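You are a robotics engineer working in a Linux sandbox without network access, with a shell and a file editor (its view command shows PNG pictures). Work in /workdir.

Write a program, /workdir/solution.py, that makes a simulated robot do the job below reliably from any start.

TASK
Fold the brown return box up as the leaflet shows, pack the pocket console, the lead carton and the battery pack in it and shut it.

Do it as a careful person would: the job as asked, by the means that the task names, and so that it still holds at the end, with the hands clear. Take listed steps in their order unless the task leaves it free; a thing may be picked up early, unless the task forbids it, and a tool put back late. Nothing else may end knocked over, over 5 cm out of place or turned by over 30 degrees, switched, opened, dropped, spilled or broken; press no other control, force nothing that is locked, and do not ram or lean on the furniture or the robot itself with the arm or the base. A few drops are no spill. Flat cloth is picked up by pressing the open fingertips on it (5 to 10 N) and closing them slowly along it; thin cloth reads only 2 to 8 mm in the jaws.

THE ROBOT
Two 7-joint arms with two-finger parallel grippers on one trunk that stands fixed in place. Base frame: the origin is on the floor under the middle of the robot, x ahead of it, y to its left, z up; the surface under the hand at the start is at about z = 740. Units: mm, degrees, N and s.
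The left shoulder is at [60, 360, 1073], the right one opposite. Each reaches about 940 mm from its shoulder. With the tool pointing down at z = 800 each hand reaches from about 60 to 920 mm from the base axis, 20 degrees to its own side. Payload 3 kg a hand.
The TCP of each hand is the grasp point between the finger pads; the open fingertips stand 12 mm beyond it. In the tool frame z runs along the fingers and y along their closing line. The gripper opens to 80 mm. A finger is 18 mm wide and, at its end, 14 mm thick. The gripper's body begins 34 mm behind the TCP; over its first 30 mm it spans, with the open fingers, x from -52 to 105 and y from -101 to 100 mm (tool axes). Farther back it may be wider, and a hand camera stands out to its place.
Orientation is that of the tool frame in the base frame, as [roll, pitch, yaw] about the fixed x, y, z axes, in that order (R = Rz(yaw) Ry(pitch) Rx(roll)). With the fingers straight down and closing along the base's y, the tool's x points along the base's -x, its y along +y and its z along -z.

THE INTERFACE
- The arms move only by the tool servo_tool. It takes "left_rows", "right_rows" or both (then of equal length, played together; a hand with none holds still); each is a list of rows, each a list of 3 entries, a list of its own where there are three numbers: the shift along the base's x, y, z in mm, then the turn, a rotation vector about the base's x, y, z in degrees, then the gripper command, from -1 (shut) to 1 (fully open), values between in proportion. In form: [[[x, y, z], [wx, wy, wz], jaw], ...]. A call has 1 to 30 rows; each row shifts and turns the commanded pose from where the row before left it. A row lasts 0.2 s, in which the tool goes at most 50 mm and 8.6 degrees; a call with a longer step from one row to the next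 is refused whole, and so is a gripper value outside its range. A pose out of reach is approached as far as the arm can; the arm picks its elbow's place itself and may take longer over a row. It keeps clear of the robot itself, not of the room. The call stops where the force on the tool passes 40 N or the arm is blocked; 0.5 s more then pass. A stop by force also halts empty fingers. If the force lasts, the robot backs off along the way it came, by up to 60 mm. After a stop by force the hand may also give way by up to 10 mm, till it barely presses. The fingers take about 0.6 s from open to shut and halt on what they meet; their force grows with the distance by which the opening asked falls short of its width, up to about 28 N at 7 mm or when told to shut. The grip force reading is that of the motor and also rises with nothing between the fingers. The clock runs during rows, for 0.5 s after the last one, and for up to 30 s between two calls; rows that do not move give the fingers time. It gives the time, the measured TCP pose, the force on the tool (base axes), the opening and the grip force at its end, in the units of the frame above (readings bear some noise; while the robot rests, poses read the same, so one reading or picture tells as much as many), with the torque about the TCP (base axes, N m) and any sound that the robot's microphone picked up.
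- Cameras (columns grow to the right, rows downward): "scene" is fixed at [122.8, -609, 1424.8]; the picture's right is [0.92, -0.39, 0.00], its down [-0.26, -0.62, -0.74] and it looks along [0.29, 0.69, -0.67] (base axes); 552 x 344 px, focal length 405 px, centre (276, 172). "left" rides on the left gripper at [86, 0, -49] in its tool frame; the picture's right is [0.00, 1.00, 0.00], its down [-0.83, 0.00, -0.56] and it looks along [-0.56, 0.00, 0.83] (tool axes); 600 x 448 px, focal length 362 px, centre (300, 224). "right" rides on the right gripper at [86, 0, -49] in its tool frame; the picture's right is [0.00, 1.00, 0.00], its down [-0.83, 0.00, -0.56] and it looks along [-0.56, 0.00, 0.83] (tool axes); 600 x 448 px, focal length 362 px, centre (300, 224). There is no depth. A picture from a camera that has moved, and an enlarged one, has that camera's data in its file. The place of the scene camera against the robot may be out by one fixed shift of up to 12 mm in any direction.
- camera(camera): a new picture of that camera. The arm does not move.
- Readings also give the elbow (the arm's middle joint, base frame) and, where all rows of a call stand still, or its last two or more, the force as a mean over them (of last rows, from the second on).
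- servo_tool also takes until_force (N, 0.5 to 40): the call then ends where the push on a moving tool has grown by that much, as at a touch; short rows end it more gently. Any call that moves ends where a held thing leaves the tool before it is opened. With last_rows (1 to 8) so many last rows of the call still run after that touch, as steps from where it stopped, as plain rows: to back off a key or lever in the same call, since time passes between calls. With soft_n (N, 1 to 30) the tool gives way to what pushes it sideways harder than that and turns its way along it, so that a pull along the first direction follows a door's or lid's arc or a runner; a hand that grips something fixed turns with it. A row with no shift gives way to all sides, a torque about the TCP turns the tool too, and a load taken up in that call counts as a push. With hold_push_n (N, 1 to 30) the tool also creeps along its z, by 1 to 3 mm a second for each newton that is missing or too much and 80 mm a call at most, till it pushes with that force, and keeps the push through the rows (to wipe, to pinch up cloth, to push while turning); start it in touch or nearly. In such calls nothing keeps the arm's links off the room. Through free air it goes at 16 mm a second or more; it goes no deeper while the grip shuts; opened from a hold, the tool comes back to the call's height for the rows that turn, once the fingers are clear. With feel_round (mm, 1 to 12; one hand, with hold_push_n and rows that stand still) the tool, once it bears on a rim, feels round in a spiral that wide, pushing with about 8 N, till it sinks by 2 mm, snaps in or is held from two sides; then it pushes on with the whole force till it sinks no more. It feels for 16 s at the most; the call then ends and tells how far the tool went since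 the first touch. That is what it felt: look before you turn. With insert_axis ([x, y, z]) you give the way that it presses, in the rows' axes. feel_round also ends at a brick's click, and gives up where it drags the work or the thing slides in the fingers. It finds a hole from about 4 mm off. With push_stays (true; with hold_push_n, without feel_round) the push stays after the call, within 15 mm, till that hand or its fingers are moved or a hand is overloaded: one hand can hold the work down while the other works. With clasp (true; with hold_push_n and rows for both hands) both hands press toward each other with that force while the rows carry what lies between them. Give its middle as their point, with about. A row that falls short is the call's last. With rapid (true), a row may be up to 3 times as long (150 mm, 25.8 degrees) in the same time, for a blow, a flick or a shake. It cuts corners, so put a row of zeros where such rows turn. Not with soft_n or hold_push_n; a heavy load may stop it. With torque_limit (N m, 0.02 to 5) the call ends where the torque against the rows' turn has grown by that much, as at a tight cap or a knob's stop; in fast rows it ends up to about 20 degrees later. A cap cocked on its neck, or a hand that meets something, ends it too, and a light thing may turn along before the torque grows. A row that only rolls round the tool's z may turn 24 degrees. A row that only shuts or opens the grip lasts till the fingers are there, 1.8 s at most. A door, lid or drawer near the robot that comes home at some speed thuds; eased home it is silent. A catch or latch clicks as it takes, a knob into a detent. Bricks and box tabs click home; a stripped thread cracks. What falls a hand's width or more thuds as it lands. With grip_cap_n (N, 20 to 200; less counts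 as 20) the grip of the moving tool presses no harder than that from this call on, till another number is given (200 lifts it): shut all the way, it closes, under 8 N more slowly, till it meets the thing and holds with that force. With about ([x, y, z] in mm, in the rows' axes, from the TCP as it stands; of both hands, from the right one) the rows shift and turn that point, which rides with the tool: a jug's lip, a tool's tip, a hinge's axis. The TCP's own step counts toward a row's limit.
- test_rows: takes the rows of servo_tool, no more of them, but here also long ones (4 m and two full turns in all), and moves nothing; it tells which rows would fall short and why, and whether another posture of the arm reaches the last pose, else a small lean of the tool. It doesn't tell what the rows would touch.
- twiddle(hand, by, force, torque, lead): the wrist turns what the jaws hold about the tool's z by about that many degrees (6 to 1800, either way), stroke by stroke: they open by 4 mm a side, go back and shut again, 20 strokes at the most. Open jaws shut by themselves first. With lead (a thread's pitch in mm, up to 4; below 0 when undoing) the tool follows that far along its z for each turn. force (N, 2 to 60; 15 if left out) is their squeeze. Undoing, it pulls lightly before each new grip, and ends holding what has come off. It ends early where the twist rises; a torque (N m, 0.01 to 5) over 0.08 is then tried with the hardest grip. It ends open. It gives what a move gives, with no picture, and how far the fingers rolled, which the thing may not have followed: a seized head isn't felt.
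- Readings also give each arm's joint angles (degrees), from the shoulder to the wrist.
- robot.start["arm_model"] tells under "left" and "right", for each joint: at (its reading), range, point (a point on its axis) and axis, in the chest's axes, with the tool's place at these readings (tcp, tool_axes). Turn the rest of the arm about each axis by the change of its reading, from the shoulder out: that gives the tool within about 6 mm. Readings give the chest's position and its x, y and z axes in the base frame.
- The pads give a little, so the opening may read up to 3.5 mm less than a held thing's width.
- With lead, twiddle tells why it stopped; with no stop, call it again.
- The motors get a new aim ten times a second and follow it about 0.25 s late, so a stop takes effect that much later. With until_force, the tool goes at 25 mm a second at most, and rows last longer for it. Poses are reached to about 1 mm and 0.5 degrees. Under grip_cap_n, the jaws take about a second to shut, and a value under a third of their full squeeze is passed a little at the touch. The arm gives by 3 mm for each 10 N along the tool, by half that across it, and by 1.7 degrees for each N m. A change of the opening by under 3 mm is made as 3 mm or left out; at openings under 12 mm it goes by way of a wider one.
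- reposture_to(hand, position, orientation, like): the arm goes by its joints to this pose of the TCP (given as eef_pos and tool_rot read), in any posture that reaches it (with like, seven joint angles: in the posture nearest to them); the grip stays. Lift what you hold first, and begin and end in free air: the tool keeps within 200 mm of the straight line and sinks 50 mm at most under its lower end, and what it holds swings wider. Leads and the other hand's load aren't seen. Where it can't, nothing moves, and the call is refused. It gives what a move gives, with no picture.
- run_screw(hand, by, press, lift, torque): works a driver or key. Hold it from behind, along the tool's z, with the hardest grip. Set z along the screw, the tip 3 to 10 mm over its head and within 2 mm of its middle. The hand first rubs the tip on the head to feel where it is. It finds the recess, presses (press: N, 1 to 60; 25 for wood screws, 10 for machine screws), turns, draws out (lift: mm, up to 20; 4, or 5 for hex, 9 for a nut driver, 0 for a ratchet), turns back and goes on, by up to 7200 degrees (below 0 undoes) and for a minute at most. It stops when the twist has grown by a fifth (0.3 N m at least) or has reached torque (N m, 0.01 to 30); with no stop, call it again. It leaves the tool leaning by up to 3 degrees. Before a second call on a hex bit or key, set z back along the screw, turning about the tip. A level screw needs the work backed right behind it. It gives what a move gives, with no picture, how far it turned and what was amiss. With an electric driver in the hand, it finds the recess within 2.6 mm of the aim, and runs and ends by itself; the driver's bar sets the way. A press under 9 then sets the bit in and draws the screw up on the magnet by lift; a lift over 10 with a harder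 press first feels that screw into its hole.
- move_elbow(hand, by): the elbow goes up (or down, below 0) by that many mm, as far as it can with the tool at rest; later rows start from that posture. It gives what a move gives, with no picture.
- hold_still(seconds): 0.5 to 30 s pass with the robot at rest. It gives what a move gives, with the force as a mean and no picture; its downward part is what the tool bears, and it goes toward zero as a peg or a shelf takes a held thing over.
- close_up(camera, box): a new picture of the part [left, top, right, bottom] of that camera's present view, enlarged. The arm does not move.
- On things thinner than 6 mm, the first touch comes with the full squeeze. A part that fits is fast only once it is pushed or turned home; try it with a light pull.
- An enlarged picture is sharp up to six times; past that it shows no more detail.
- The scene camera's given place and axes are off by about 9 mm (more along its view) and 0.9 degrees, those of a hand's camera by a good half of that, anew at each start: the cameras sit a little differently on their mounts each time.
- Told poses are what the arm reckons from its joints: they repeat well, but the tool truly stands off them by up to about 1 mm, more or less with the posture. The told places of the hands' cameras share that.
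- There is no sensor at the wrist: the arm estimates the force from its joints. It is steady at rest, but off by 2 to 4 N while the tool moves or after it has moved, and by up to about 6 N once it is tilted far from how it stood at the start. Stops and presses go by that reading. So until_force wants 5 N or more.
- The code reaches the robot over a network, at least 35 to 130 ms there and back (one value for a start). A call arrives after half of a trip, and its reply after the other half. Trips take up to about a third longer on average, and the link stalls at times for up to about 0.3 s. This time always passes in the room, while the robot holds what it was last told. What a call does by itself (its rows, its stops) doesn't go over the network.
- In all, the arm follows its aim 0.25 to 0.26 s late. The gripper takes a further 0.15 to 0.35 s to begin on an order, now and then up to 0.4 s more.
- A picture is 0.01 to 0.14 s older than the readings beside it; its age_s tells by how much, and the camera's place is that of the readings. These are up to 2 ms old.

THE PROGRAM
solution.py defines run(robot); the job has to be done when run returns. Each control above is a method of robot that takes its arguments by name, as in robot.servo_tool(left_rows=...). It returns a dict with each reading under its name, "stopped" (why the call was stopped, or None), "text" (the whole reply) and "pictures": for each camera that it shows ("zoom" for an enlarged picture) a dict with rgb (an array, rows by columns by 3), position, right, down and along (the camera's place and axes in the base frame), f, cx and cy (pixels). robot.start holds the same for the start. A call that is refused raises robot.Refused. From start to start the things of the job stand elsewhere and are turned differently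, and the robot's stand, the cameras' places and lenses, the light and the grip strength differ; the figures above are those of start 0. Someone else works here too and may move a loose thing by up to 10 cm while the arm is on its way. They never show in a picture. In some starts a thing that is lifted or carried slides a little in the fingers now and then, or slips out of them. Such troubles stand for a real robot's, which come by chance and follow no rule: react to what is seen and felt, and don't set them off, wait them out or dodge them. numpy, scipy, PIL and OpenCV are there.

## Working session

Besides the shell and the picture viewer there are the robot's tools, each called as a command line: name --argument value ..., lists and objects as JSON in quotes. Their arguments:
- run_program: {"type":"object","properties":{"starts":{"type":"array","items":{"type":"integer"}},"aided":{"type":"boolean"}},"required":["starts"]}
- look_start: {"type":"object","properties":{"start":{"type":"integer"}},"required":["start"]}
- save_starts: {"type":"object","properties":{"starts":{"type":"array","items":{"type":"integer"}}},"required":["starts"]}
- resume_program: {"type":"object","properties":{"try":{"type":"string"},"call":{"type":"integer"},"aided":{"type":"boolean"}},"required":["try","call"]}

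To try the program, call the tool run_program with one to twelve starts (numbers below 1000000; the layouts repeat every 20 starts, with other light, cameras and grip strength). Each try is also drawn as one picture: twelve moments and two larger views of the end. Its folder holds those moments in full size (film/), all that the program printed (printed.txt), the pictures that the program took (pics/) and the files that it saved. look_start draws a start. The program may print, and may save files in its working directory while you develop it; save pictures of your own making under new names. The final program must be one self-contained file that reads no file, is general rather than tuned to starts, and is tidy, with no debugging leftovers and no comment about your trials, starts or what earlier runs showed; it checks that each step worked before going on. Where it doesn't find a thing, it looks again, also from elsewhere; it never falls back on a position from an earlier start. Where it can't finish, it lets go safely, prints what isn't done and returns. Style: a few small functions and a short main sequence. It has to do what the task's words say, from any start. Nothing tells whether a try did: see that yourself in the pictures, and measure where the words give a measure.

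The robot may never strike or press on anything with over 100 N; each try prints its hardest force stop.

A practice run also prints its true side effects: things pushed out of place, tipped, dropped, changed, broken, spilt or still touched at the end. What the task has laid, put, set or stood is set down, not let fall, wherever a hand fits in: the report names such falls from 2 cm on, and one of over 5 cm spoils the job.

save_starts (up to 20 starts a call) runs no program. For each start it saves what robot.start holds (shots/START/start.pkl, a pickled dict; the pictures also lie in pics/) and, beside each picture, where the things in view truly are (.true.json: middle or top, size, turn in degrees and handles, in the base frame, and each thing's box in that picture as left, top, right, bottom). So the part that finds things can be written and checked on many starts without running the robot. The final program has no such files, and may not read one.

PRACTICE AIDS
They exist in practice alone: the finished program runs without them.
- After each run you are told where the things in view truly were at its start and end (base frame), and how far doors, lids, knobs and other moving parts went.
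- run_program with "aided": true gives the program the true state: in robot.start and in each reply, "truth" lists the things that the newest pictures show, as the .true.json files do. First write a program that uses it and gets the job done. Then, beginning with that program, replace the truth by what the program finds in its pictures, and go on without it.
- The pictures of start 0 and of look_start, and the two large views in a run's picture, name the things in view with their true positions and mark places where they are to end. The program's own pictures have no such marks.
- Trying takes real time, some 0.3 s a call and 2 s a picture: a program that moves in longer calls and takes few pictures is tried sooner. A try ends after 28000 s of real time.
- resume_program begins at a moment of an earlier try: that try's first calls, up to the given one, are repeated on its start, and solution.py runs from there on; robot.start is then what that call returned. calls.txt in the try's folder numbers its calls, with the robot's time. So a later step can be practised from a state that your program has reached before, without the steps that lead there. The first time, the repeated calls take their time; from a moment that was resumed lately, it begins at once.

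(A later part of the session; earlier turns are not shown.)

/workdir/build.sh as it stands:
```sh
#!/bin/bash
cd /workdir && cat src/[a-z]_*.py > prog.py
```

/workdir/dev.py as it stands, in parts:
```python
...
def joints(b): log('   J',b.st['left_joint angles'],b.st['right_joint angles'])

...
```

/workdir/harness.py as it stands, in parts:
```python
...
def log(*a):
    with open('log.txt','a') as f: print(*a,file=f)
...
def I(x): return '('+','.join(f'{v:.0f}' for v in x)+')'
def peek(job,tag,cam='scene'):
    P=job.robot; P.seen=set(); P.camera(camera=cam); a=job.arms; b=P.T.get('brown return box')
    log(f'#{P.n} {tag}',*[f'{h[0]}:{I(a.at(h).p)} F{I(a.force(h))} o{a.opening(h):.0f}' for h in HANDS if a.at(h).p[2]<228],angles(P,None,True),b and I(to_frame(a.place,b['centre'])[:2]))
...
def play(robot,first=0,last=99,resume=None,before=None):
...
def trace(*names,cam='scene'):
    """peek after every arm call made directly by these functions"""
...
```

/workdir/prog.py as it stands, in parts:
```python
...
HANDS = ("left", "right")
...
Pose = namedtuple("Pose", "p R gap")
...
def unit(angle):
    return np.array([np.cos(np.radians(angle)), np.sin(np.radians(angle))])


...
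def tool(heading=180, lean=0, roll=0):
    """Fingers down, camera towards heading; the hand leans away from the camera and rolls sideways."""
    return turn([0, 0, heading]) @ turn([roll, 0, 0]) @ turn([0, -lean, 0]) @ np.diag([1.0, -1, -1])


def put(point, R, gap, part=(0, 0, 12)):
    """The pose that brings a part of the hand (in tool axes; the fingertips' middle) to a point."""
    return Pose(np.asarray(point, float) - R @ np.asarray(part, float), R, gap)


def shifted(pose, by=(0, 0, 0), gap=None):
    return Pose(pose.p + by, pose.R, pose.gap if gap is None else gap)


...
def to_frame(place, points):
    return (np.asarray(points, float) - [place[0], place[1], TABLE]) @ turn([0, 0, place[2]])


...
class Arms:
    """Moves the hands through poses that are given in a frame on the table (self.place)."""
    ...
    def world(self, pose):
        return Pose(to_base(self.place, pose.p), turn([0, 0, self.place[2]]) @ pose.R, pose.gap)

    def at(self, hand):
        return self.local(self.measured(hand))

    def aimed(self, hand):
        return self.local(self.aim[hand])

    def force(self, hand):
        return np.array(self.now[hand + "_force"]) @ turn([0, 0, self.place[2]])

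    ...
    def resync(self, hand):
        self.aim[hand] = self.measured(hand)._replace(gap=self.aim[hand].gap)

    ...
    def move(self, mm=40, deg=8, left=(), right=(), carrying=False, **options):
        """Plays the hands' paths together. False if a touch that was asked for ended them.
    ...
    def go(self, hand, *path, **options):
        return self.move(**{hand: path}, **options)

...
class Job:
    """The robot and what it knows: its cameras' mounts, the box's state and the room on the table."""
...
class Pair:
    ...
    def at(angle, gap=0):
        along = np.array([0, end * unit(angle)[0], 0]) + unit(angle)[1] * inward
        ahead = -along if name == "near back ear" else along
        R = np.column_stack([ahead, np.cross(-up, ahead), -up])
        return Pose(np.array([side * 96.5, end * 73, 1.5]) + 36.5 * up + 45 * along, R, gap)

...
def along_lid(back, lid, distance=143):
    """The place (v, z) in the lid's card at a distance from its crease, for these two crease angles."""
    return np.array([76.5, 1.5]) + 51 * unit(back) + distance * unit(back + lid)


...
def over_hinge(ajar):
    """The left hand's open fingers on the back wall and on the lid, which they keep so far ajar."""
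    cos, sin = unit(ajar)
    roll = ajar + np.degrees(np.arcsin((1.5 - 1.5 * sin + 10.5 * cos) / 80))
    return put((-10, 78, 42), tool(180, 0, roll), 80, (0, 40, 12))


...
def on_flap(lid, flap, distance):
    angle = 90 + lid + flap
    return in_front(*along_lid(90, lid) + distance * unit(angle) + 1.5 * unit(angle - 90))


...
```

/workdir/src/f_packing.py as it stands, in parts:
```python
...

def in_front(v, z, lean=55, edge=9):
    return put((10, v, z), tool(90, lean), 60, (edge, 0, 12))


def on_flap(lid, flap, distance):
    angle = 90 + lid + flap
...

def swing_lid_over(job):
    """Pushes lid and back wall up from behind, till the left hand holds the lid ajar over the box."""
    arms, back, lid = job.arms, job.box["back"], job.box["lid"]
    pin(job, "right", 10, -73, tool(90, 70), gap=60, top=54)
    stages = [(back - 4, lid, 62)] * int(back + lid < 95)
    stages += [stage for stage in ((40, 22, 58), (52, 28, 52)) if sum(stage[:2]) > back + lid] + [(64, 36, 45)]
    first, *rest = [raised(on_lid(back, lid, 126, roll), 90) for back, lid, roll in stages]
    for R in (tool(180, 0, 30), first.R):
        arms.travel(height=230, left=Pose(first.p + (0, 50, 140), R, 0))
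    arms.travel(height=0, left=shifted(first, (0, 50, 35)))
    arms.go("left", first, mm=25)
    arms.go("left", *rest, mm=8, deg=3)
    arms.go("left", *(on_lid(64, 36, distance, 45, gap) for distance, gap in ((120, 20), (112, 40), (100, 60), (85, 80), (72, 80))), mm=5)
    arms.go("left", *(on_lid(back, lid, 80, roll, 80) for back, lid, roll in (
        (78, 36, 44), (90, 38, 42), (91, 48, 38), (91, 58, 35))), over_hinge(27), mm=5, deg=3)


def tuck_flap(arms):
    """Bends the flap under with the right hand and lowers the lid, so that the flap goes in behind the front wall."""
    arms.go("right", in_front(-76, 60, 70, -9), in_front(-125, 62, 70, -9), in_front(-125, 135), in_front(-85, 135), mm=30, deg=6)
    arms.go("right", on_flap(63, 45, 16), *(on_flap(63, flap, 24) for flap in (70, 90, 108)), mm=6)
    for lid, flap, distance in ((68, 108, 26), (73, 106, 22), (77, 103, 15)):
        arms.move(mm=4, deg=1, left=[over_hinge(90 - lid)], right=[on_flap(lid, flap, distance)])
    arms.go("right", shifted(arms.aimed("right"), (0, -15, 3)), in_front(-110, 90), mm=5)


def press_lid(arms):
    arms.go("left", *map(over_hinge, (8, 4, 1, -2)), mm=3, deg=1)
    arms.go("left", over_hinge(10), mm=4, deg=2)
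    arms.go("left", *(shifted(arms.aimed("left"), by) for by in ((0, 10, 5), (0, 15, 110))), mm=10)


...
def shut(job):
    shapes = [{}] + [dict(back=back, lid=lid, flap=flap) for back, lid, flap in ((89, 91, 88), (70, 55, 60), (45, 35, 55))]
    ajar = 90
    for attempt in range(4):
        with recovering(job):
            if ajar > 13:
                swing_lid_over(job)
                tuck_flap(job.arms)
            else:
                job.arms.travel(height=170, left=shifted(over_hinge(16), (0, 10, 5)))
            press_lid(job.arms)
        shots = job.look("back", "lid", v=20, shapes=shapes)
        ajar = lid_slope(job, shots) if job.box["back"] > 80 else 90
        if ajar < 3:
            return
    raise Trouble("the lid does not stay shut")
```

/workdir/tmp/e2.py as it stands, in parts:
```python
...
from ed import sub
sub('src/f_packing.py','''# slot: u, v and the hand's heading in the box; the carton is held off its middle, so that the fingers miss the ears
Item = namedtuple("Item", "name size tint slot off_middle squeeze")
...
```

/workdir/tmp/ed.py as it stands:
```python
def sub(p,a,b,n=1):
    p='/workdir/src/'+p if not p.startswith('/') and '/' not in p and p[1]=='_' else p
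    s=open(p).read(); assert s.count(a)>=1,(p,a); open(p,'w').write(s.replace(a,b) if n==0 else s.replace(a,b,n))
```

```bash
cd /workdir; grep -n seat_tabs runs/095_start11/joints.txt | cut -d, -f1-3 | cut -d: -f2- | tr '\n' ' ' | cut -c1-1200; echo; cat > solution.py <<'E'
import sys; sys.path.insert(0,'/workdir')
from harness import *
def before(job):
    b=job.robot.T['brown return box']; log(job.arms.place,b['centre'],b['yaw'],{k:round(v) for k,v in job.box.items()})
    trace('swing_lid_over','tuck_flap','press_lid')
    def stop(*a,**k): raise SystemExit
    prog.lid_slope=stop; _l=Job.look
    def look(*a,**k): _l(*a,**k); raise SystemExit
    Job.look=look
def run(robot): play(robot,10,11,resume='095_start12',before=before)
E
```

```text
[203, "servo_tool", "<seat_tabs:859>" [204, "servo_tool", "<seat_tabs:862>" [205, "servo_tool", "<seat_tabs:862>" [206, "servo_tool", "<seat_tabs:862>" [207, "servo_tool", "<seat_tabs:866>" [208, "servo_tool", "<seat_tabs:866>" [209, "servo_tool", "<seat_tabs:866>" [210, "servo_tool", "<seat_tabs:866>" [211, "servo_tool", "<seat_tabs:867>" [212, "servo_tool", "<seat_tabs:868>" [213, "servo_tool", "<seat_tabs:868>" [214, "servo_tool", "<seat_tabs:869>" [215, "servo_tool", "<seat_tabs:872>" 
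```

resume_program --try "095_start12" --call 453 --aided true

```text
start 12: the program ran to its end; ended at 989 s after 46 calls; force stops 0; side effects: none; picture: runs/096_start12/film.png
truly, at the start (base frame, mm): brown return box middle [489.0, 133.0, 741.0], turned 21.0 degrees; pocket console middle [513.0, -263.0, 757.0], turned 64.0 degrees; brown return box inside top [489.0, 135.0, 743.0], turned 21.0 degrees; lead carton middle [435.0, -219.0, 758.0], turned 57.0 degrees; battery pack middle [361.0, -177.0, 756.0], turned 67.0 degrees; red power lead middle [577.0, -524.0, 743.0]; yellow cloth middle [749.0, -313.0, 766.0], its own corners [[750.0, -331.0, 741.0], [741.0, -208.0, 741.0], [727.0, -393.0, 755.0], [770.0, -427.0, 741.0]], 20% lying open; red power plug middle [690.0, -500.0, 746.0], turned -90.0 degrees; brown return box right side middle [603.0, 177.0, 741.0], turned to 0.0 degrees (shut 90.0, open 0.0); brown return box right front ear middle [640.0, 81.0, 741.0], turned to -0.0 degrees (shut 90.0, open 0.0); box leaflet middle [798.0, 67.0, 873.0], turned -110.0 degrees; brown return box front wall middle [526.0, 38.0, 741.0], turned to -0.0 degrees (shut 90.0, open 0.0); red power plug middle [690.0, -548.0, 746.0], turned -90.0 degrees; brown return box wall top middle [536.0, 11.0, 741.0], turned to -0.0 degrees (shut 90.0, open 0.0); brown return box right back ear middle [567.0, 272.0, 741.0], turned to 0.0 degrees (shut 90.0, open 0.0); order board middle [444.0, -224.0, 744.0], turned 61.0 degrees
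truly, at the end (base frame, mm): brown return box inside top [460.0, 169.0, 743.0], turned 5.0 degrees; brown return box wall top middle [467.0, 94.0, 792.0], turned to 91.7 degrees (shut 90.0, open 0.0); brown return box lid middle [460.0, 174.0, 791.0], turned to 93.9 degrees (shut 90.0, open 0.0); brown return box front wall middle [467.0, 90.0, 767.0], turned to 89.4 degrees (shut 90.0, open 0.0); brown return box inner wall middle [466.0, 98.0, 767.0], turned to 87.5 degrees (shut 90.0, open 0.0); brown return box lid flap middle [466.0, 102.0, 768.0], turned to 85.8 degrees (shut 90.0, open 0.0); brown return box back wall middle [454.0, 244.0, 767.0], turned to 87.6 degrees (shut 90.0, open 0.0); brown return box left lid wing middle [368.0, 164.0, 771.0], turned to 89.5 degrees (shut 90.0, open 0.0); brown return box right lid wing middle [552.0, 179.0, 771.0], turned to 90.1 degrees (shut 90.0, open 0.0); brown return box left side middle [364.0, 159.0, 767.0], turned to 89.5 degrees (shut 90.0, open 0.0); brown return box right side middle [557.0, 175.0, 767.0], turned to 89.5 degrees (shut 90.0, open 0.0); order board middle [444.0, -224.0, 744.0], turned 61.0 degrees; box leaflet middle [798.0, 67.0, 873.0], turned -110.0 degrees
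truly, parts that move: brown return box right side turns from 90 (shut) to 0 (open) degrees: 0 at the start, 0 to 154 on the way, 89.5 at the end; brown return box right front ear turns from 90 (shut) to 0 (open) degrees: -0 at the start, -56.3 to 144.8 on the way, 89.6 at the end; brown return box front wall turns from 90 (shut) to 0 (open) degrees: -0 at the start, -0.6 to 90.5 on the way, 89.4 at the end; brown return box wall top turns from 90 (shut) to 0 (open) degrees: -0 at the start, -0.1 to 91.7 on the way, 91.7 at the end; brown return box right back ear turns from 90 (shut) to 0 (open) degrees: 0 at the start, -54.7 to 145.2 on the way, 89.5 at the end; brown return box back wall turns from 90 (shut) to 0 (open) degrees: -0 at the start, -1.8 to 90.5 on the way, 87.6 at the end; brown return box left back ear turns from 90 (shut) to 0 (open) degrees: 0 at the start, -21 to 144.5 on the way, 89.5 at the end; brown return box lid turns from 90 (shut) to 0 (open) degrees: 0 at the start, -0.3 to 93.9 on the way, 93.9 at the end
```

```bash
cd /workdir; ./l | grep -v MOVED
```

```text
/workdir/runs/096_start12
[463.5 170.8   4.8] [461.0, 171.0, 741.0] 5.0 {'back': 36, 'lid': 1, 'flap': 42, 'far wing': 91, 'near wing': 89, 'front': 89, 'top': 88, 'inner': 92, 'near side': 86, 'far side': 92, 'near front ear': 86, 'far front ear
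== 10 shut the lid from call 454
#462 swing_lid_over:1096 r:(12,-79,65) F(-1,3,20) o60 ns=89 fs=89 ffe=90 nbe=85 fbe=85 front=90 top=90 inner=89 back=36 flap=39 (-3,0)
#465 swing_lid_over:1096 r:(12,-79,65) F(-1,3,20) o60  (-3,0)
#467 swing_lid_over:1097 l:(-10,292,126) F(-0,1,0) o0 r:(12,-79,65) F(-1,4,20) o60 nw=90 fw=90 (-3,0)
#469 swing_lid_over:1098 l:(-10,243,90) F(-0,1,-2) o0 r:(12,-79,65) F(-0,4,19) o60  (-3,0)
#471 swing_lid_over:1099 l:(-10,97,170) F(0,2,-3) o0 r:(12,-79,65) F(-1,3,20) o60 back=84 lid=8 (-3,0)
#473 swing_lid_over:1100 l:(-11,135,88) F(-0,2,-1) o80 r:(12,-79,65) F(-1,3,20) o60 nbe=89 fbe=89 back=81 (-3,0)
#475 swing_lid_over:1101 l:(-10,51,75) F(-2,4,2) o80 r:(12,-79,65) F(-0,3,20) o60 back=90 lid=63 (-3,-1)
#477 tuck_flap:1107 l:(-10,51,74) F(-1,2,1) o80 r:(10,-101,135) F(-0,0,-1) o60  (-4,-3)
#479 tuck_flap:1108 l:(-10,53,74) F(0,7,-2) o80 r:(11,-75,95) F(-0,-7,2) o60 back=85 lid=73 flap=88 (-3,-1)
#481 tuck_flap:1110 l:(-10,50,72) F(1,5,-2) o80 r:(11,-75,80) F(-1,-1,-1) o60 flap=104 (-4,-3)
#483 tuck_flap:1110 l:(-10,47,70) F(0,6,3) o80 r:(11,-79,72) F(-0,-1,-1) o60 lid=77 flap=101 (-4,-3)
#485 tuck_flap:1110 l:(-10,46,68) F(0,7,2) o80 r:(11,-81,69) F(-1,-3,-1) o60 lid=81 flap=94 (-4,-2)
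#487 tuck_flap:1111 l:(-11,44,68) F(0,3,1) o80 r:(10,-125,90) F(-0,2,-1) o60  (-4,-4)
#489 press_lid:1115 l:(-11,39,60) F(-1,3,3) o80 r:(10,-125,90) F(-0,2,-1) o60 back=88 lid=94 flap=86 (-4,-4)
#491 press_lid:1116 l:(-11,43,66) F(-1,3,-1) o80 r:(10,-125,90) F(-1,2,-1) o60  (-4,-4)
#493 press_lid:1117 l:(-10,59,175) F(-1,0,-1) o80 r:(10,-125,90) F(-0,1,-1) o60  (-4,-4)
#498 (464,167,5) err[ 4.1  0.2 -0.3] lid=94(111)
#499 gave up  (-4,0)
```

```bash
cd /workdir; python3 - <<'E'
import json
for l in open('runs/095_start12/joints.txt'):
    r=json.loads(l)
    if 455<r[0]<478: print(r[0],r[2].split('/')[-1][:-1],end='; ')
E
cat > solution.py <<'E'
import sys; sys.path.insert(0,'/workdir')
from harness import *
def before(job):
    a=job.arms
    for h in HANDS: a.resync(h)
    a.aim['left']=a.aim['left']._replace(gap=80); a.aim['right']=a.aim['right']._replace(gap=60)
    peek(job,'now')
    job.robot.close_up(camera='scene',box=[100,60,300,185]); job.robot.camera(camera='right')
def run(robot): play(robot,10,10,resume='095_start12',before=before)
E
```

```text
456 pin:651; 457 pin:652; 458 pin:652; 459 pin:652; 460 swing_lid_over:1096; 461 swing_lid_over:1096; 462 swing_lid_over:1097; 463 swing_lid_over:1098; 464 swing_lid_over:1099; 465 swing_lid_over:1100; 466 swing_lid_over:1101; 467 tuck_flap:1107; 468 tuck_flap:1108; 469 tuck_flap:1110; 470 tuck_flap:1110; 471 tuck_flap:1110; 472 tuck_flap:1111; 473 press_lid:1115; 474 press_lid:1116; 475 press_lid:1117; 476 look:502; 477 look:502; 
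```

resume_program --try "095_start12" --call 470 --aided true

```text
start 12: the program ran to its end; ended at 964 s after 4 calls; force stops 0; side effects: parcel back is still touched; parcel flap is still touched; picture: runs/097_start12/film.png
truly, at the start (base frame, mm): brown return box middle [489.0, 133.0, 741.0], turned 21.0 degrees; pocket console middle [513.0, -263.0, 757.0], turned 64.0 degrees; brown return box inside top [489.0, 135.0, 743.0], turned 21.0 degrees; lead carton middle [435.0, -219.0, 758.0], turned 57.0 degrees; battery pack middle [361.0, -177.0, 756.0], turned 67.0 degrees; red power lead middle [577.0, -524.0, 743.0]; yellow cloth middle [749.0, -313.0, 766.0], its own corners [[750.0, -331.0, 741.0], [741.0, -208.0, 741.0], [727.0, -393.0, 755.0], [770.0, -427.0, 741.0]], 20% lying open; red power plug middle [690.0, -500.0, 746.0], turned -90.0 degrees; brown return box right side middle [603.0, 177.0, 741.0], turned to 0.0 degrees (shut 90.0, open 0.0); brown return box right front ear middle [640.0, 81.0, 741.0], turned to -0.0 degrees (shut 90.0, open 0.0); box leaflet middle [798.0, 67.0, 873.0], turned -110.0 degrees; brown return box front wall middle [526.0, 38.0, 741.0], turned to -0.0 degrees (shut 90.0, open 0.0); red power plug middle [690.0, -548.0, 746.0], turned -90.0 degrees; brown return box wall top middle [536.0, 11.0, 741.0], turned to -0.0 degrees (shut 90.0, open 0.0); brown return box right back ear middle [567.0, 272.0, 741.0], turned to 0.0 degrees (shut 90.0, open 0.0); order board middle [444.0, -224.0, 744.0], turned 61.0 degrees
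truly, at the end (base frame, mm): brown return box middle [460.0, 171.0, 741.0], turned 5.0 degrees; pocket console middle [425.0, 171.0, 752.0], turned 95.0 degrees; brown return box inside top [460.0, 172.0, 743.0], turned 5.0 degrees; lead carton middle [497.0, 207.0, 753.0], turned 5.0 degrees; battery pack middle [503.0, 147.0, 751.0], turned 95.0 degrees; brown return box lid flap middle [466.0, 96.0, 799.0], turned to 63.8 degrees (shut 90.0, open 0.0); brown return box wall top middle [466.0, 98.0, 792.0], turned to 91.2 degrees (shut 90.0, open 0.0); brown return box lid middle [459.0, 179.0, 804.0], turned to 82.7 degrees (shut 90.0, open 0.0); brown return box front wall middle [466.0, 95.0, 767.0], turned to 90.4 degrees (shut 90.0, open 0.0); brown return box inner wall middle [466.0, 102.0, 767.0], turned to 88.0 degrees (shut 90.0, open 0.0); brown return box back wall middle [453.0, 248.0, 767.0], turned to 87.8 degrees (shut 90.0, open 0.0); brown return box left back ear middle [386.0, 238.0, 767.0], turned to 89.5 degrees (shut 90.0, open 0.0); brown return box right back ear middle [522.0, 250.0, 767.0], turned to 89.5 degrees (shut 90.0, open 0.0); brown return box left front ear middle [399.0, 92.0, 767.0], turned to 90.1 degrees (shut 90.0, open 0.0); brown return box left lid wing middle [368.0, 164.0, 786.0], turned to 89.5 degrees (shut 90.0, open 0.0); brown return box left side middle [363.0, 162.0, 767.0], turned to 89.4 degrees (shut 90.0, open 0.0)
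truly, parts that move: brown return box right side turns from 90 (shut) to 0 (open) degrees: 0 at the start, 0 to 89.3 on the way, 89.3 at the end; brown return box right front ear turns from 90 (shut) to 0 (open) degrees: -0 at the start, -0 to -0 on the way, -0 at the end; brown return box front wall turns from 90 (shut) to 0 (open) degrees: -0 at the start, -0 to 90.5 on the way, 90.4 at the end; brown return box wall top turns from 90 (shut) to 0 (open) degrees: -0 at the start, -0 to 91.5 on the way, 91.2 at the end; brown return box right back ear turns from 90 (shut) to 0 (open) degrees: 0 at the start, 0 to 90 on the way, 89.5 at the end; brown return box inner wall turns from 90 (shut) to 0 (open) degrees: 90.8 at the start, 87.7 to 90.8 on the way, 88 at the end; brown return box left front ear turns from 90 (shut) to 0 (open) degrees: 89.6 at the start, 89.6 to 90.1 on the way, 90.1 at the end; brown return box left lid wing turns from 90 (shut) to 0 (open) degrees: 90.3 at the start, 89.5 to 90.3 on the way, 89.5 at the end
```

```bash
cd /workdir; ./l | grep -v MOVED; ./pm 3 3 .75
```

```text
/workdir/runs/097_start12
#455 now l:(-10,48,69) F(0,10,0) o80 r:(11,-81,74) F(-2,-6,5) o60 ns=89 nfe=90 nbe=90 fbe=90 front=90 top=91 inner=88 back=88 lid=83 nw=90 flap=64 (-4,0)
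== 10 end at call 457
```

View /workdir/tmp/m.png

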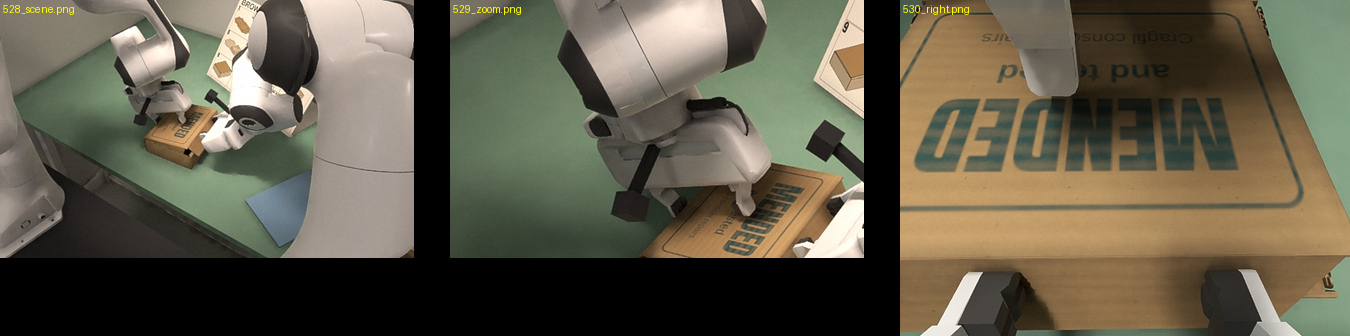

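```bash
cd /workdir; cat > solution.py <<'E'
import sys; sys.path.insert(0,'/workdir')
from harness import *
def before(job):
    a=job.arms
    for h in HANDS: a.resync(h)
    a.aim['left']=a.aim['left']._replace(gap=80); a.aim['right']=a.aim['right']._replace(gap=60)
    def st(tag):
        P=job.robot; P.seen=set(); P.camera(camera='scene'); T=P.T
        b,l,f=[T['brown return box '+k]['now'] for k in ('back wall','lid','lid flap')]
        off=to_frame(a.place,T['brown return box']['centre'])[1]
        end=along_lid(b,l)+(off,0); tip=end+44*unit(b+l+f); r=a.at('right')
        ds=[((r.p+r.R@[e,0,12])[1:]-end)@np.array([unit(b+l+f),unit(b+l+f-90)]).T for e in (9,-9)]
        log(tag,f'b{b:.0f} l{l:.0f} f{f:.0f} off{off:.0f} end',end,'tip',tip,'upper',ds[0],'lower',ds[1],I(a.force('left')),I(a.force('right')))
    st('now')
    path=[on_flap(63,45,16),*(on_flap(63,f,24) for f in (70,90,108))]
    last=a.aimed('right')
    for p in path:
        for k in (.5,1):
            a.go('right',Pose(last.p+(p.p-last.p)*k,p.R,p.gap),mm=6); st('bend')
        last=p
    for lid, flap, distance in ((68, 108, 26), (73, 106, 22), (77, 103, 15)):
        a.move(mm=4, deg=1, left=[over_hinge(90 - lid)], right=[on_flap(lid, flap, distance)]); st('low')
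def run(robot): play(robot,10,10,resume='095_start12',before=before)
E
```

```text
(no output)
```

resume_program --try "095_start12" --call 467 --aided true

```text
start 12: the program ran to its end; ended at 971 s after 24 calls; force stops 0; side effects: parcel back is still touched; parcel lid is still touched; parcel flap is still touched; picture: runs/098_start12/film.png
truly, at the start (base frame, mm): brown return box middle [489.0, 133.0, 741.0], turned 21.0 degrees; pocket console middle [513.0, -263.0, 757.0], turned 64.0 degrees; brown return box inside top [489.0, 135.0, 743.0], turned 21.0 degrees; lead carton middle [435.0, -219.0, 758.0], turned 57.0 degrees; battery pack middle [361.0, -177.0, 756.0], turned 67.0 degrees; red power lead middle [577.0, -524.0, 743.0]; yellow cloth middle [749.0, -313.0, 766.0], its own corners [[750.0, -331.0, 741.0], [741.0, -208.0, 741.0], [727.0, -393.0, 755.0], [770.0, -427.0, 741.0]], 20% lying open; red power plug middle [690.0, -500.0, 746.0], turned -90.0 degrees; brown return box right side middle [603.0, 177.0, 741.0], turned to 0.0 degrees (shut 90.0, open 0.0); brown return box right front ear middle [640.0, 81.0, 741.0], turned to -0.0 degrees (shut 90.0, open 0.0); box leaflet middle [798.0, 67.0, 873.0], turned -110.0 degrees; brown return box front wall middle [526.0, 38.0, 741.0], turned to -0.0 degrees (shut 90.0, open 0.0); red power plug middle [690.0, -548.0, 746.0], turned -90.0 degrees; brown return box wall top middle [536.0, 11.0, 741.0], turned to -0.0 degrees (shut 90.0, open 0.0); brown return box right back ear middle [567.0, 272.0, 741.0], turned to 0.0 degrees (shut 90.0, open 0.0); order board middle [444.0, -224.0, 744.0], turned 61.0 degrees
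truly, at the end (base frame, mm): brown return box middle [460.0, 168.0, 741.0], turned 5.0 degrees; pocket console middle [425.0, 168.0, 752.0], turned 96.0 degrees; brown return box inside top [460.0, 170.0, 743.0], turned 5.0 degrees; lead carton middle [497.0, 205.0, 753.0], turned 5.0 degrees; battery pack middle [503.0, 145.0, 751.0], turned 96.0 degrees; brown return box lid flap middle [466.0, 107.0, 804.0], turned to 96.7 degrees (shut 90.0, open 0.0); brown return box wall top middle [467.0, 95.0, 792.0], turned to 91.5 degrees (shut 90.0, open 0.0); brown return box lid middle [459.0, 178.0, 809.0], turned to 80.5 degrees (shut 90.0, open 0.0); brown return box front wall middle [467.0, 91.0, 767.0], turned to 89.4 degrees (shut 90.0, open 0.0); brown return box inner wall middle [467.0, 99.0, 767.0], turned to 87.7 degrees (shut 90.0, open 0.0); brown return box back wall middle [453.0, 246.0, 767.0], turned to 86.4 degrees (shut 90.0, open 0.0); brown return box left back ear middle [386.0, 235.0, 767.0], turned to 89.4 degrees (shut 90.0, open 0.0); brown return box right back ear middle [521.0, 247.0, 767.0], turned to 89.4 degrees (shut 90.0, open 0.0); brown return box left front ear middle [400.0, 89.0, 767.0], turned to 89.6 degrees (shut 90.0, open 0.0); brown return box left lid wing middle [368.0, 162.0, 790.0], turned to 89.9 degrees (shut 90.0, open 0.0); brown return box left side middle [364.0, 159.0, 767.0], turned to 89.4 degrees (shut 90.0, open 0.0)
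truly, parts that move: brown return box right side turns from 90 (shut) to 0 (open) degrees: 0 at the start, 0 to 89.3 on the way, 89.3 at the end; brown return box right front ear turns from 90 (shut) to 0 (open) degrees: -0 at the start, -0 to -0 on the way, -0 at the end; brown return box front wall turns from 90 (shut) to 0 (open) degrees: -0 at the start, -0 to 90.5 on the way, 89.4 at the end; brown return box wall top turns from 90 (shut) to 0 (open) degrees: -0 at the start, -0 to 91.5 on the way, 91.5 at the end; brown return box right back ear turns from 90 (shut) to 0 (open) degrees: 0 at the start, 0 to 90 on the way, 89.4 at the end; brown return box inner wall turns from 90 (shut) to 0 (open) degrees: 90.8 at the start, 87.7 to 90.8 on the way, 87.7 at the end; brown return box left front ear turns from 90 (shut) to 0 (open) degrees: 89.6 at the start, 89.6 to 90.1 on the way, 89.6 at the end; brown return box left lid wing turns from 90 (shut) to 0 (open) degrees: 90.3 at the start, 89.9 to 90.3 on the way, 89.9 at the end
```

```bash
cd /workdir; ./l | grep -v MOVED
```

```text
/workdir/runs/098_start12
now b90 l62 f39 off-4 end [-54.7 117.9] tip [-97.8 108.9] upper [26.4 23.2] lower [39.5 10.9] (-1,2,1) (0,1,-1)
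bend b90 l63 f42 off-4 end [-55.2 116.8] tip [-97.7 105.2] upper [17.8 12.5] lower [31.7  1. ] (-1,2,-0) (-1,1,0)
bend b88 l67 f61 off-3 end [-52.5 114.9] tip [-88.5  89.6] upper [12.1  7.7] lower [29.1  1.6] (-2,3,-1) (0,-1,1)
bend b88 l68 f63 off-3 end [-54.6 110.4] tip [-89.   82.9] upper [11.8  6.6] lower [29.1  1.6] (-2,3,-1) (-0,1,0)
bend b88 l70 f63 off-3 end [-57.  105.3] tip [-90.2  76.5] upper [11.4  5.8] lower [28.9  1.5] (-2,2,-1) (-1,1,0)
bend b87 l72 f69 off-3 end [-56.6 104.6] tip [-86.4  72.3] upper [10.8  3.9] lower [28.7  1.6] (-2,4,-1) (0,-0,-0)
bend b87 l72 f76 off-3 end [-56.2 104.8] tip [-81.6  69. ] upper [10.7  1.9] lower [28.7  1.8] (-2,5,-2) (0,-1,-0)
bend b85 l74 f77 off-3 end [-55.2 104. ] tip [-79.8  67.6] upper [10.2  1.8] lower [28.2  2.1] (-2,7,-2) (0,-5,1)
bend b85 l73 f87 off-2 end [-54.1 104.3] tip [-72.4  64.3] upper [10.5  1.6] lower [28.2  4.9] (-0,9,-3) (-0,-7,2)
low b85 l73 f104 off-3 end [-54.9 105.2] tip [-60.8  61.6] upper [25.5  2.1] lower [41.4 10.4] (-0,7,-1) (-1,-2,-1)
low b86 l77 f103 off-3 end [-59.1  94.7] tip [-62.5  50.8] upper [22.2  2.1] lower [37.6 11.3] (2,6,2) (-1,-2,-2)
low b86 l80 f97 off-3 end [-62.1  84.8] tip [-67.   41.1] upper [15.   2.1] lower [30.8 10.8] (-1,5,0) (-0,-4,-1)
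== 10 end at call 477
```

```bash
cd /workdir; cat > tmp/e3.py <<'E'
import sys; sys.path.insert(0,'/workdir/tmp')
from ed import sub
sub('src/f_packing.py','''def in_front(v, z, lean=55, edge=9):
    return put((10, v, z), tool(90, lean), 60, (edge, 0, 12))


def on_flap(lid, flap, distance):''','''def in_front(v, z, lean=80):
    """The right hand, nearly level, with the lower edges of its fingertips at (v, z)."""
    return put((10, v, z), tool(90, lean), 60, (-9, 0, 12))


def on_flap(lid, flap, distance=34):''')
sub('src/f_packing.py','''    arms.go("right", in_front(-76, 60, 70, -9), in_front(-125, 62, 70, -9), in_front(-125, 135), in_front(-85, 135), mm=30, deg=6)
    arms.go("right", on_flap(63, 45, 16), *(on_flap(63, flap, 24) for flap in (70, 90, 108)), mm=6)
    for lid, flap, distance in ((68, 108, 26), (73, 106, 22), (77, 103, 15)):
        arms.move(mm=4, deg=1, left=[over_hinge(90 - lid)], right=[on_flap(lid, flap, distance)])
    arms.go("right", shifted(arms.aimed("right"), (0, -15, 3)), in_front(-110, 90), mm=5)
''','''    arms.go("right", in_front(-76, 60, 70), in_front(-125, 62, 70), in_front(-125, 145), in_front(-86, 145), mm=30, deg=6)
    arms.go("right", *(on_flap(63, flap) for flap in (25, 45, 65, 85, 106)), mm=6)
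    for lid, flap, distance in ((68, 108, 34), (73, 106, 34), (77, 103, 25)):
        arms.move(mm=4, deg=1, left=[over_hinge(90 - lid)], right=[on_flap(lid, flap, distance)])
    arms.go("right", shifted(arms.aimed("right"), (0, -15, 3)), in_front(-120, 80, 70), mm=5)
''')
E
python3 tmp/e3.py; ./build.sh; cat > tmp/st.py <<'E'
from harness import *
def st(job,tag):
    a=job.arms
    P=job.robot; P.seen=set(); P.camera(camera='scene'); T=P.T
    b,l,f=[T['brown return box '+k]['now'] for k in ('back wall','lid','lid flap')]
    off=to_frame(a.place,T['brown return box']['centre'])[1]
    end=along_lid(b,l)+(off,0); tip=end+44*unit(b+l+f); r=a.at('right')
    ds=[((r.p+r.R@[e,0,12])[1:]-end)@np.array([unit(b+l+f),unit(b+l+f-90)]).T for e in (9,-9)]
    log(tag,f'b{b:.0f} l{l:.0f} f{f:.0f} off{off:.0f} tip',I(tip),'low',I(ds[1]),I(a.force('left')),I(a.force('right')))
def follow(job,*names):
    for m in ('go','move'):
        def wrap(f):
            def g(self,*a,**k):
                r=f(self,*a,**k); fr=sys._getframe(1)
                if fr.f_code.co_name in names: st(job,f'#{job.robot.n} {fr.f_code.co_name[:5]}:{fr.f_lineno}')
                return r
            return g
        setattr(Arms,m,wrap(getattr(Arms,m)))
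E
cat > solution.py <<'E'
import sys; sys.path[:0]=['/workdir','/workdir/tmp']
from st import *
def before(job):
    a=job.arms
    for h in HANDS: a.resync(h)
    a.aim['left']=over=a.world(over_hinge(27)); a.aim['right']=a.aim['right']._replace(gap=60)
    follow(job,'tuck_flap','press_lid')
    tuck_flap(a); log(I(a.now['right_joint angles'])); press_lid(a)
def run(robot): play(robot,10,10,resume='095_start12',before=before)
E
```

```text
(no output)
```

resume_program --try "095_start12" --call 466 --aided true

```text
start 12: the program ran to its end; ended at 978 s after 19 calls; force stops 0; side effects: parcel flap is still touched; picture: runs/099_start12/film.png
truly, at the start (base frame, mm): brown return box middle [489.0, 133.0, 741.0], turned 21.0 degrees; pocket console middle [513.0, -263.0, 757.0], turned 64.0 degrees; brown return box inside top [489.0, 135.0, 743.0], turned 21.0 degrees; lead carton middle [435.0, -219.0, 758.0], turned 57.0 degrees; battery pack middle [361.0, -177.0, 756.0], turned 67.0 degrees; red power lead middle [577.0, -524.0, 743.0]; yellow cloth middle [749.0, -313.0, 766.0], its own corners [[750.0, -331.0, 741.0], [741.0, -208.0, 741.0], [727.0, -393.0, 755.0], [770.0, -427.0, 741.0]], 20% lying open; red power plug middle [690.0, -500.0, 746.0], turned -90.0 degrees; brown return box right side middle [603.0, 177.0, 741.0], turned to 0.0 degrees (shut 90.0, open 0.0); brown return box right front ear middle [640.0, 81.0, 741.0], turned to -0.0 degrees (shut 90.0, open 0.0); box leaflet middle [798.0, 67.0, 873.0], turned -110.0 degrees; brown return box front wall middle [526.0, 38.0, 741.0], turned to -0.0 degrees (shut 90.0, open 0.0); red power plug middle [690.0, -548.0, 746.0], turned -90.0 degrees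; brown return box wall top middle [536.0, 11.0, 741.0], turned to -0.0 degrees (shut 90.0, open 0.0); brown return box right back ear middle [567.0, 272.0, 741.0], turned to 0.0 degrees (shut 90.0, open 0.0); order board middle [444.0, -224.0, 744.0], turned 61.0 degrees
truly, at the end (base frame, mm): brown return box middle [456.0, 153.0, 741.0], turned 5.0 degrees; pocket console middle [421.0, 152.0, 752.0], turned 96.0 degrees; brown return box inside top [456.0, 155.0, 743.0], turned 5.0 degrees; lead carton middle [493.0, 189.0, 753.0], turned 5.0 degrees; battery pack middle [499.0, 129.0, 751.0], turned 95.0 degrees; brown return box wall top middle [462.0, 80.0, 792.0], turned to 91.5 degrees (shut 90.0, open 0.0); brown return box lid flap middle [455.0, 167.0, 923.0], turned to 28.1 degrees (shut 90.0, open 0.0); brown return box lid middle [450.0, 219.0, 849.0], turned to 57.2 degrees (shut 90.0, open 0.0); brown return box front wall middle [463.0, 77.0, 767.0], turned to 89.4 degrees (shut 90.0, open 0.0); brown return box inner wall middle [462.0, 84.0, 767.0], turned to 87.7 degrees (shut 90.0, open 0.0); brown return box left front ear middle [395.0, 74.0, 767.0], turned to 89.6 degrees (shut 90.0, open 0.0); brown return box left lid wing middle [360.0, 192.0, 842.0], turned to 89.7 degrees (shut 90.0, open 0.0); brown return box right lid wing middle [544.0, 208.0, 842.0], turned to 90.1 degrees (shut 90.0, open 0.0); brown return box right side middle [552.0, 162.0, 767.0], turned to 89.4 degrees (shut 90.0, open 0.0); brown return box back wall middle [448.0, 242.0, 764.0], turned to 61.9 degrees (shut 90.0, open 0.0); brown return box left back ear middle [382.0, 222.0, 767.0], turned to 87.6 degrees (shut 90.0, open 0.0)
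truly, parts that move: brown return box right side turns from 90 (shut) to 0 (open) degrees: 0 at the start, 0 to 89.4 on the way, 89.4 at the end; brown return box right front ear turns from 90 (shut) to 0 (open) degrees: -0 at the start, -0 to -0 on the way, -0 at the end; brown return box front wall turns from 90 (shut) to 0 (open) degrees: -0 at the start, -0 to 90.5 on the way, 89.4 at the end; brown return box wall top turns from 90 (shut) to 0 (open) degrees: -0 at the start, -0 to 91.5 on the way, 91.5 at the end; brown return box right back ear turns from 90 (shut) to 0 (open) degrees: 0 at the start, 0 to 90 on the way, 89.4 at the end; brown return box inner wall turns from 90 (shut) to 0 (open) degrees: 90.8 at the start, 87.6 to 90.8 on the way, 87.7 at the end; brown return box left front ear turns from 90 (shut) to 0 (open) degrees: 89.6 at the start, 89.6 to 90.1 on the way, 89.6 at the end; brown return box left lid wing turns from 90 (shut) to 0 (open) degrees: 90.3 at the start, 89.7 to 90.3 on the way, 89.7 at the end
```

```bash
cd /workdir; ./l | grep -v MOVED
```

```text
/workdir/runs/099_start12
#455 tuck_:1108 b86 l57 f43 off-27 tip (-106,133) low (26,1) (-1,2,-1) (0,2,-1)
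#457 tuck_:1109 b87 l84 f40 off-1 tip (-101,54) low (1,-0) (-1,4,-1) (0,-3,1)
#459 tuck_:1111 b87 l88 f35 off-0 tip (-102,40) low (1,0) (-1,6,-1) (-1,-1,-0)
#461 tuck_:1111 b87 l91 f2 off-0 tip (-108,55) low (1,-0) (0,8,-0) (0,0,8)
#463 tuck_:1111 b88 l91 f0 off-1 tip (-109,56) low (0,-0) (1,6,-2) (-1,1,11)
#465 tuck_:1112 b86 l78 f28 off-17 tip (-118,80) low (51,-8) (0,2,-0) (0,2,-1)
(22,33,9,124,103,58,22)
#467 press:1116 b88 l90 f8 off-17 tip (-126,52) low (39,19) (1,3,10) (0,2,-1)
#469 press:1117 b87 l82 f21 off-17 tip (-121,74) low (46,-3) (-1,2,-1) (0,2,-1)
#471 press:1118 b62 l57 f28 off-17 tip (-23,195) low (60,-159) (-1,1,-0) (0,1,-1)
== 10 end at call 472
```

```bash
cd /workdir; cat > tmp/e4.py <<'E'
import sys; sys.path.insert(0,'/workdir/tmp')
from ed import sub
sub('src/f_packing.py','''    arms.go("right", in_front(-76, 60, 70), in_front(-125, 62, 70), in_front(-125, 145), in_front(-86, 145), mm=30, deg=6)
''','''    arms.go("right", in_front(-73, 61, 70), mm=4)
    arms.go("right", in_front(-125, 63, 70), in_front(-125, 145), in_front(-86, 145), mm=30, deg=6)
''')
E
python3 tmp/e4.py; ./build.sh
cat > solution.py <<'E'
import sys; sys.path[:0]=['/workdir','/workdir/tmp']
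from st import *
def before(job):
    follow(job,'tuck_flap','press_lid')
def run(robot): play(robot,10,11,resume='095_start12',before=before)
E
```

```text
(no output)
```

resume_program --try "095_start12" --call 453 --aided true

```text
start 12: the program ran to its end; ended at 1198 s after 160 calls; force stops 9, the hardest at 72 N; side effects: none; picture: runs/100_start12/film.png
truly, at the start (base frame, mm): brown return box middle [489.0, 133.0, 741.0], turned 21.0 degrees; pocket console middle [513.0, -263.0, 757.0], turned 64.0 degrees; brown return box inside top [489.0, 135.0, 743.0], turned 21.0 degrees; lead carton middle [435.0, -219.0, 758.0], turned 57.0 degrees; battery pack middle [361.0, -177.0, 756.0], turned 67.0 degrees; red power lead middle [577.0, -524.0, 743.0]; yellow cloth middle [749.0, -313.0, 766.0], its own corners [[750.0, -331.0, 741.0], [741.0, -208.0, 741.0], [727.0, -393.0, 755.0], [770.0, -427.0, 741.0]], 20% lying open; red power plug middle [690.0, -500.0, 746.0], turned -90.0 degrees; brown return box right side middle [603.0, 177.0, 741.0], turned to 0.0 degrees (shut 90.0, open 0.0); brown return box right front ear middle [640.0, 81.0, 741.0], turned to -0.0 degrees (shut 90.0, open 0.0); box leaflet middle [798.0, 67.0, 873.0], turned -110.0 degrees; brown return box front wall middle [526.0, 38.0, 741.0], turned to -0.0 degrees (shut 90.0, open 0.0); red power plug middle [690.0, -548.0, 746.0], turned -90.0 degrees; brown return box wall top middle [536.0, 11.0, 741.0], turned to -0.0 degrees (shut 90.0, open 0.0); brown return box right back ear middle [567.0, 272.0, 741.0], turned to 0.0 degrees (shut 90.0, open 0.0); order board middle [444.0, -224.0, 744.0], turned 61.0 degrees
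truly, at the end (base frame, mm): brown return box middle [497.0, 28.0, 741.0], turned 12.0 degrees; pocket console middle [461.0, 36.0, 752.0], turned 102.0 degrees; brown return box inside top [497.0, 30.0, 743.0], turned 12.0 degrees; lead carton middle [526.0, 83.0, 753.0], turned 10.0 degrees; battery pack middle [535.0, 34.0, 751.0], turned 101.0 degrees; brown return box lid flap middle [486.0, 82.0, 935.0], turned to 29.0 degrees (shut 90.0, open 0.0); brown return box lid middle [479.0, 115.0, 851.0], turned to 53.6 degrees (shut 90.0, open 0.0); brown return box wall top middle [512.0, -44.0, 792.0], turned to 94.8 degrees (shut 90.0, open 0.0); brown return box left lid wing middle [392.0, 77.0, 849.0], turned to 88.4 degrees (shut 90.0, open 0.0); brown return box right lid wing middle [573.0, 115.0, 849.0], turned to 88.6 degrees (shut 90.0, open 0.0); brown return box front wall middle [513.0, -47.0, 767.0], turned to 89.5 degrees (shut 90.0, open 0.0); brown return box inner wall middle [512.0, -40.0, 767.0], turned to 84.4 degrees (shut 90.0, open 0.0); brown return box left front ear middle [447.0, -57.0, 767.0], turned to 89.6 degrees (shut 90.0, open 0.0); order board middle [444.0, -224.0, 744.0], turned 61.0 degrees; brown return box left side middle [403.0, 9.0, 767.0], turned to 91.0 degrees (shut 90.0, open 0.0); brown return box back wall middle [478.0, 119.0, 762.0], turned to 51.9 degrees (shut 90.0, open 0.0)
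truly, parts that move: brown return box right side turns from 90 (shut) to 0 (open) degrees: 0 at the start, 0 to 91.5 on the way, 91 at the end; brown return box right front ear turns from 90 (shut) to 0 (open) degrees: -0 at the start, -0 to -0 on the way, -0 at the end; brown return box front wall turns from 90 (shut) to 0 (open) degrees: -0 at the start, -0 to 90.5 on the way, 89.5 at the end; brown return box wall top turns from 90 (shut) to 0 (open) degrees: -0 at the start, -0 to 94.9 on the way, 94.8 at the end; brown return box right back ear turns from 90 (shut) to 0 (open) degrees: 0 at the start, 0 to 93.9 on the way, 88.1 at the end; brown return box inner wall turns from 90 (shut) to 0 (open) degrees: 90.8 at the start, 84.3 to 90.8 on the way, 84.4 at the end; brown return box left front ear turns from 90 (shut) to 0 (open) degrees: 89.6 at the start, 89.6 to 90.1 on the way, 89.6 at the end; brown return box left lid wing turns from 90 (shut) to 0 (open) degrees: 90.3 at the start, 88 to 90.3 on the way, 88.4 at the end
```

```bash
cd /workdir; ./l | grep -v MOVED
```

```text
/workdir/runs/100_start12
== 10 shut the lid from call 454
#468 tuck_:1108 b90 l62 f39 off-3 tip (-97,110) low (31,-52) (0,1,0) (-0,1,-0)
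#470 tuck_:1109 b90 l62 f39 off-3 tip (-97,110) low (27,33) (0,1,-1) (-0,2,-2)
#472 tuck_:1110 b86 l81 f40 off-2 tip (-100,65) low (1,0) (-2,5,-1) (1,-3,0)
#474 tuck_:1112 b87 l85 f40 off-1 tip (-100,49) low (0,-0) (-1,7,0) (-0,-1,-0)
#476 tuck_:1112 b88 l89 f27 off0 tip (-104,43) low (1,0) (-0,7,0) (-0,-1,1)
#478 tuck_:1112 b88 l88 f26 off-1 tip (-106,43) low (0,0) (1,4,-2) (-0,-0,1)
#480 tuck_:1113 b90 l77 f33 off-1 tip (-105,68) low (56,16) (-0,3,1) (-0,3,-1)
#482 press:1117 b90 l88 f8 off-1 tip (-111,52) low (51,29) (-0,6,12) (-0,3,-1)
#484 press:1118 b90 l81 f26 off-2 tip (-108,64) low (53,18) (-0,2,-1) (0,3,-1)
#486 press:1119 b66 l57 f29 off-2 tip (-19,190) low (81,-146) (-1,1,-1) (0,3,-1)
#493 (463,170,5) ns=89 fs=89 front=89 top=91 inner=88(92) back=51(62) lid=52(38) nw=90 fw=90 flap=29(60)
#508 tuck_:1108 b86 l68 f29 off-4 tip (-95,115) low (24,-54) (-1,2,-0) (1,2,-2)
#510 tuck_:1109 b84 l69 f29 off-5 tip (-95,115) low (34,30) (-0,1,2) (-0,2,-2)
#512 tuck_:1110 b86 l81 f35 off-2 tip (-102,68) low (1,-0) (-0,4,-2) (1,-3,-0)
#514 tuck_:1112 b87 l85 f35 off0 tip (-101,52) low (1,0) (-0,6,-1) (-0,-4,1)
#516 tuck_:1112 b87 l89 f27 off0 tip (-104,43) low (1,0) (0,6,-1) (0,-3,1)
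#518 tuck_:1112 b88 l89 f25 off-1 tip (-106,44) low (1,-0) (-1,3,0) (1,-1,0)
#520 tuck_:1113 b90 l77 f32 off-1 tip (-105,71) low (56,13) (-1,2,-0) (0,2,-1)
#522 press:1117 b90 l88 f14 off-1 tip (-111,48) low (47,33) (-0,5,11) (0,2,-1)
#524 press:1118 b90 l80 f26 off-2 tip (-108,66) low (52,17) (-2,0,-0) (0,3,-1)
#526 press:1119 b64 l57 f28 off-1 tip (-16,191) low (80,-148) (0,1,-1) (0,2,-1)
#533 ns=92(86) fs=92 top=94(88) inner=85(92) flap=29(60)
 #549 l:JOLT57 <shut:1140/swing_lid_over:1102>
#551 tuck_:1108 b64 l60 f29 off-56 tip (-76,187) low (-17,-110) (-0,11,19) (-0,1,-0)
#553 tuck_:1109 b65 l59 f29 off-56 tip (-77,186) low (33,-41) (0,8,19) (0,2,-1)
#555 tuck_:1110 b65 l59 f29 off-56 tip (-78,186) low (-19,-82) (0,6,19) (1,1,-1)
#557 tuck_:1112 b66 l59 f29 off-57 tip (-81,185) low (-23,-84) (-1,11,27) (-2,3,22)
 #559 r:JOLT46 <shut:1141/tuck_flap:1112>
 #560 r:JOLT46 <shut:1141/tuck_flap:1112>
 #561 r:JOLT42 <shut:1141/tuck_flap:1112>
PRINT Looking again: a move was stopped: stopped in row 9 (right hand): the force on the tool pa
#576 (481,94,9) lid=54 flap=29(55)
```

```bash
cd /workdir; python3 - <<'E'
s=open('src/f_packing.py').read()
a=s.index('def in_front('); b=s.index('def swing_lid_over')
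s=s[:a]+'''def in_front(v, z, lean=55, edge=9):
    """The right hand, pointing at the box, with the upper (9) or lower (-9) edge of its fingertips at (v, z)."""
    return put((10, v, z), tool(90, lean), 60, (edge, 0, 12))


def on_flap(lid, flap, distance):
    angle = 90 + lid + flap
    return in_front(*along_lid(90, lid) + distance * unit(angle) + 1.5 * unit(angle - 90))


def on_flap_edge(flap, off=0):
    """The flat of the right fingertips against the flap's free edge, or so far off it."""
    return in_front(*along_lid(90, 64) + 44 * unit(154 + flap) + off * unit(145), edge=-2)


'''+s[b:]
a=s.index('def tuck_flap('); b=s.index('def press_lid')
s=s[:a]+'''def tuck_flap(arms, flap):
    """Bends the flap under with the right hand and lowers the lid, so that the flap goes in behind the front wall."""
    arms.go("right", in_front(-73, 61, 70, -9), mm=4)
    arms.go("right", in_front(-130, 63, 70, -9), on_flap_edge(flap, 45), on_flap_edge(flap, 15), mm=30, deg=6)
    arms.go("right", *map(on_flap_edge, np.linspace(flap, 80, 5)), on_flap(63, 95, 32), on_flap(63, 108, 30), mm=5)
    for lid, flap, distance in ((68, 108, 26), (73, 106, 22), (77, 103, 15)):
        arms.move(mm=4, deg=1, left=[over_hinge(90 - lid)], right=[on_flap(lid, flap, distance)])
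    arms.go("right", shifted(arms.aimed("right"), (0, -15, 3)), in_front(-110, 90), mm=5)


'''+s[b:]
s=s.replace('tuck_flap(job.arms)','tuck_flap(job.arms, job.box["flap"])')
open('src/f_packing.py','w').write(s)
E
./build.sh
cat >> tmp/st.py <<'E'
def stepwise(job,*names):
    _go=Arms.go
    def go(self,hand,*path,**k):
        fr=sys._getframe(1)
        if fr.f_code.co_name not in names: return _go(self,hand,*path,**k)
        for p in path:
            _go(self,hand,p,**k)
            if k.get('mm',40)<10: st(job,f'#{job.robot.n} {fr.f_code.co_name[:5]}:{fr.f_lineno}')
    Arms.go=go
E
cat > solution.py <<'E'
import sys; sys.path[:0]=['/workdir','/workdir/tmp']
from st import *
def before(job):
    stepwise(job,'tuck_flap')
    swing_lid_over(job); tuck_flap(job.arms,job.box['flap']); press_lid(job.arms); st(job,'end')
def run(robot): play(robot,10,10,resume='095_start12',before=before)
E
```

```text
(no output)
```

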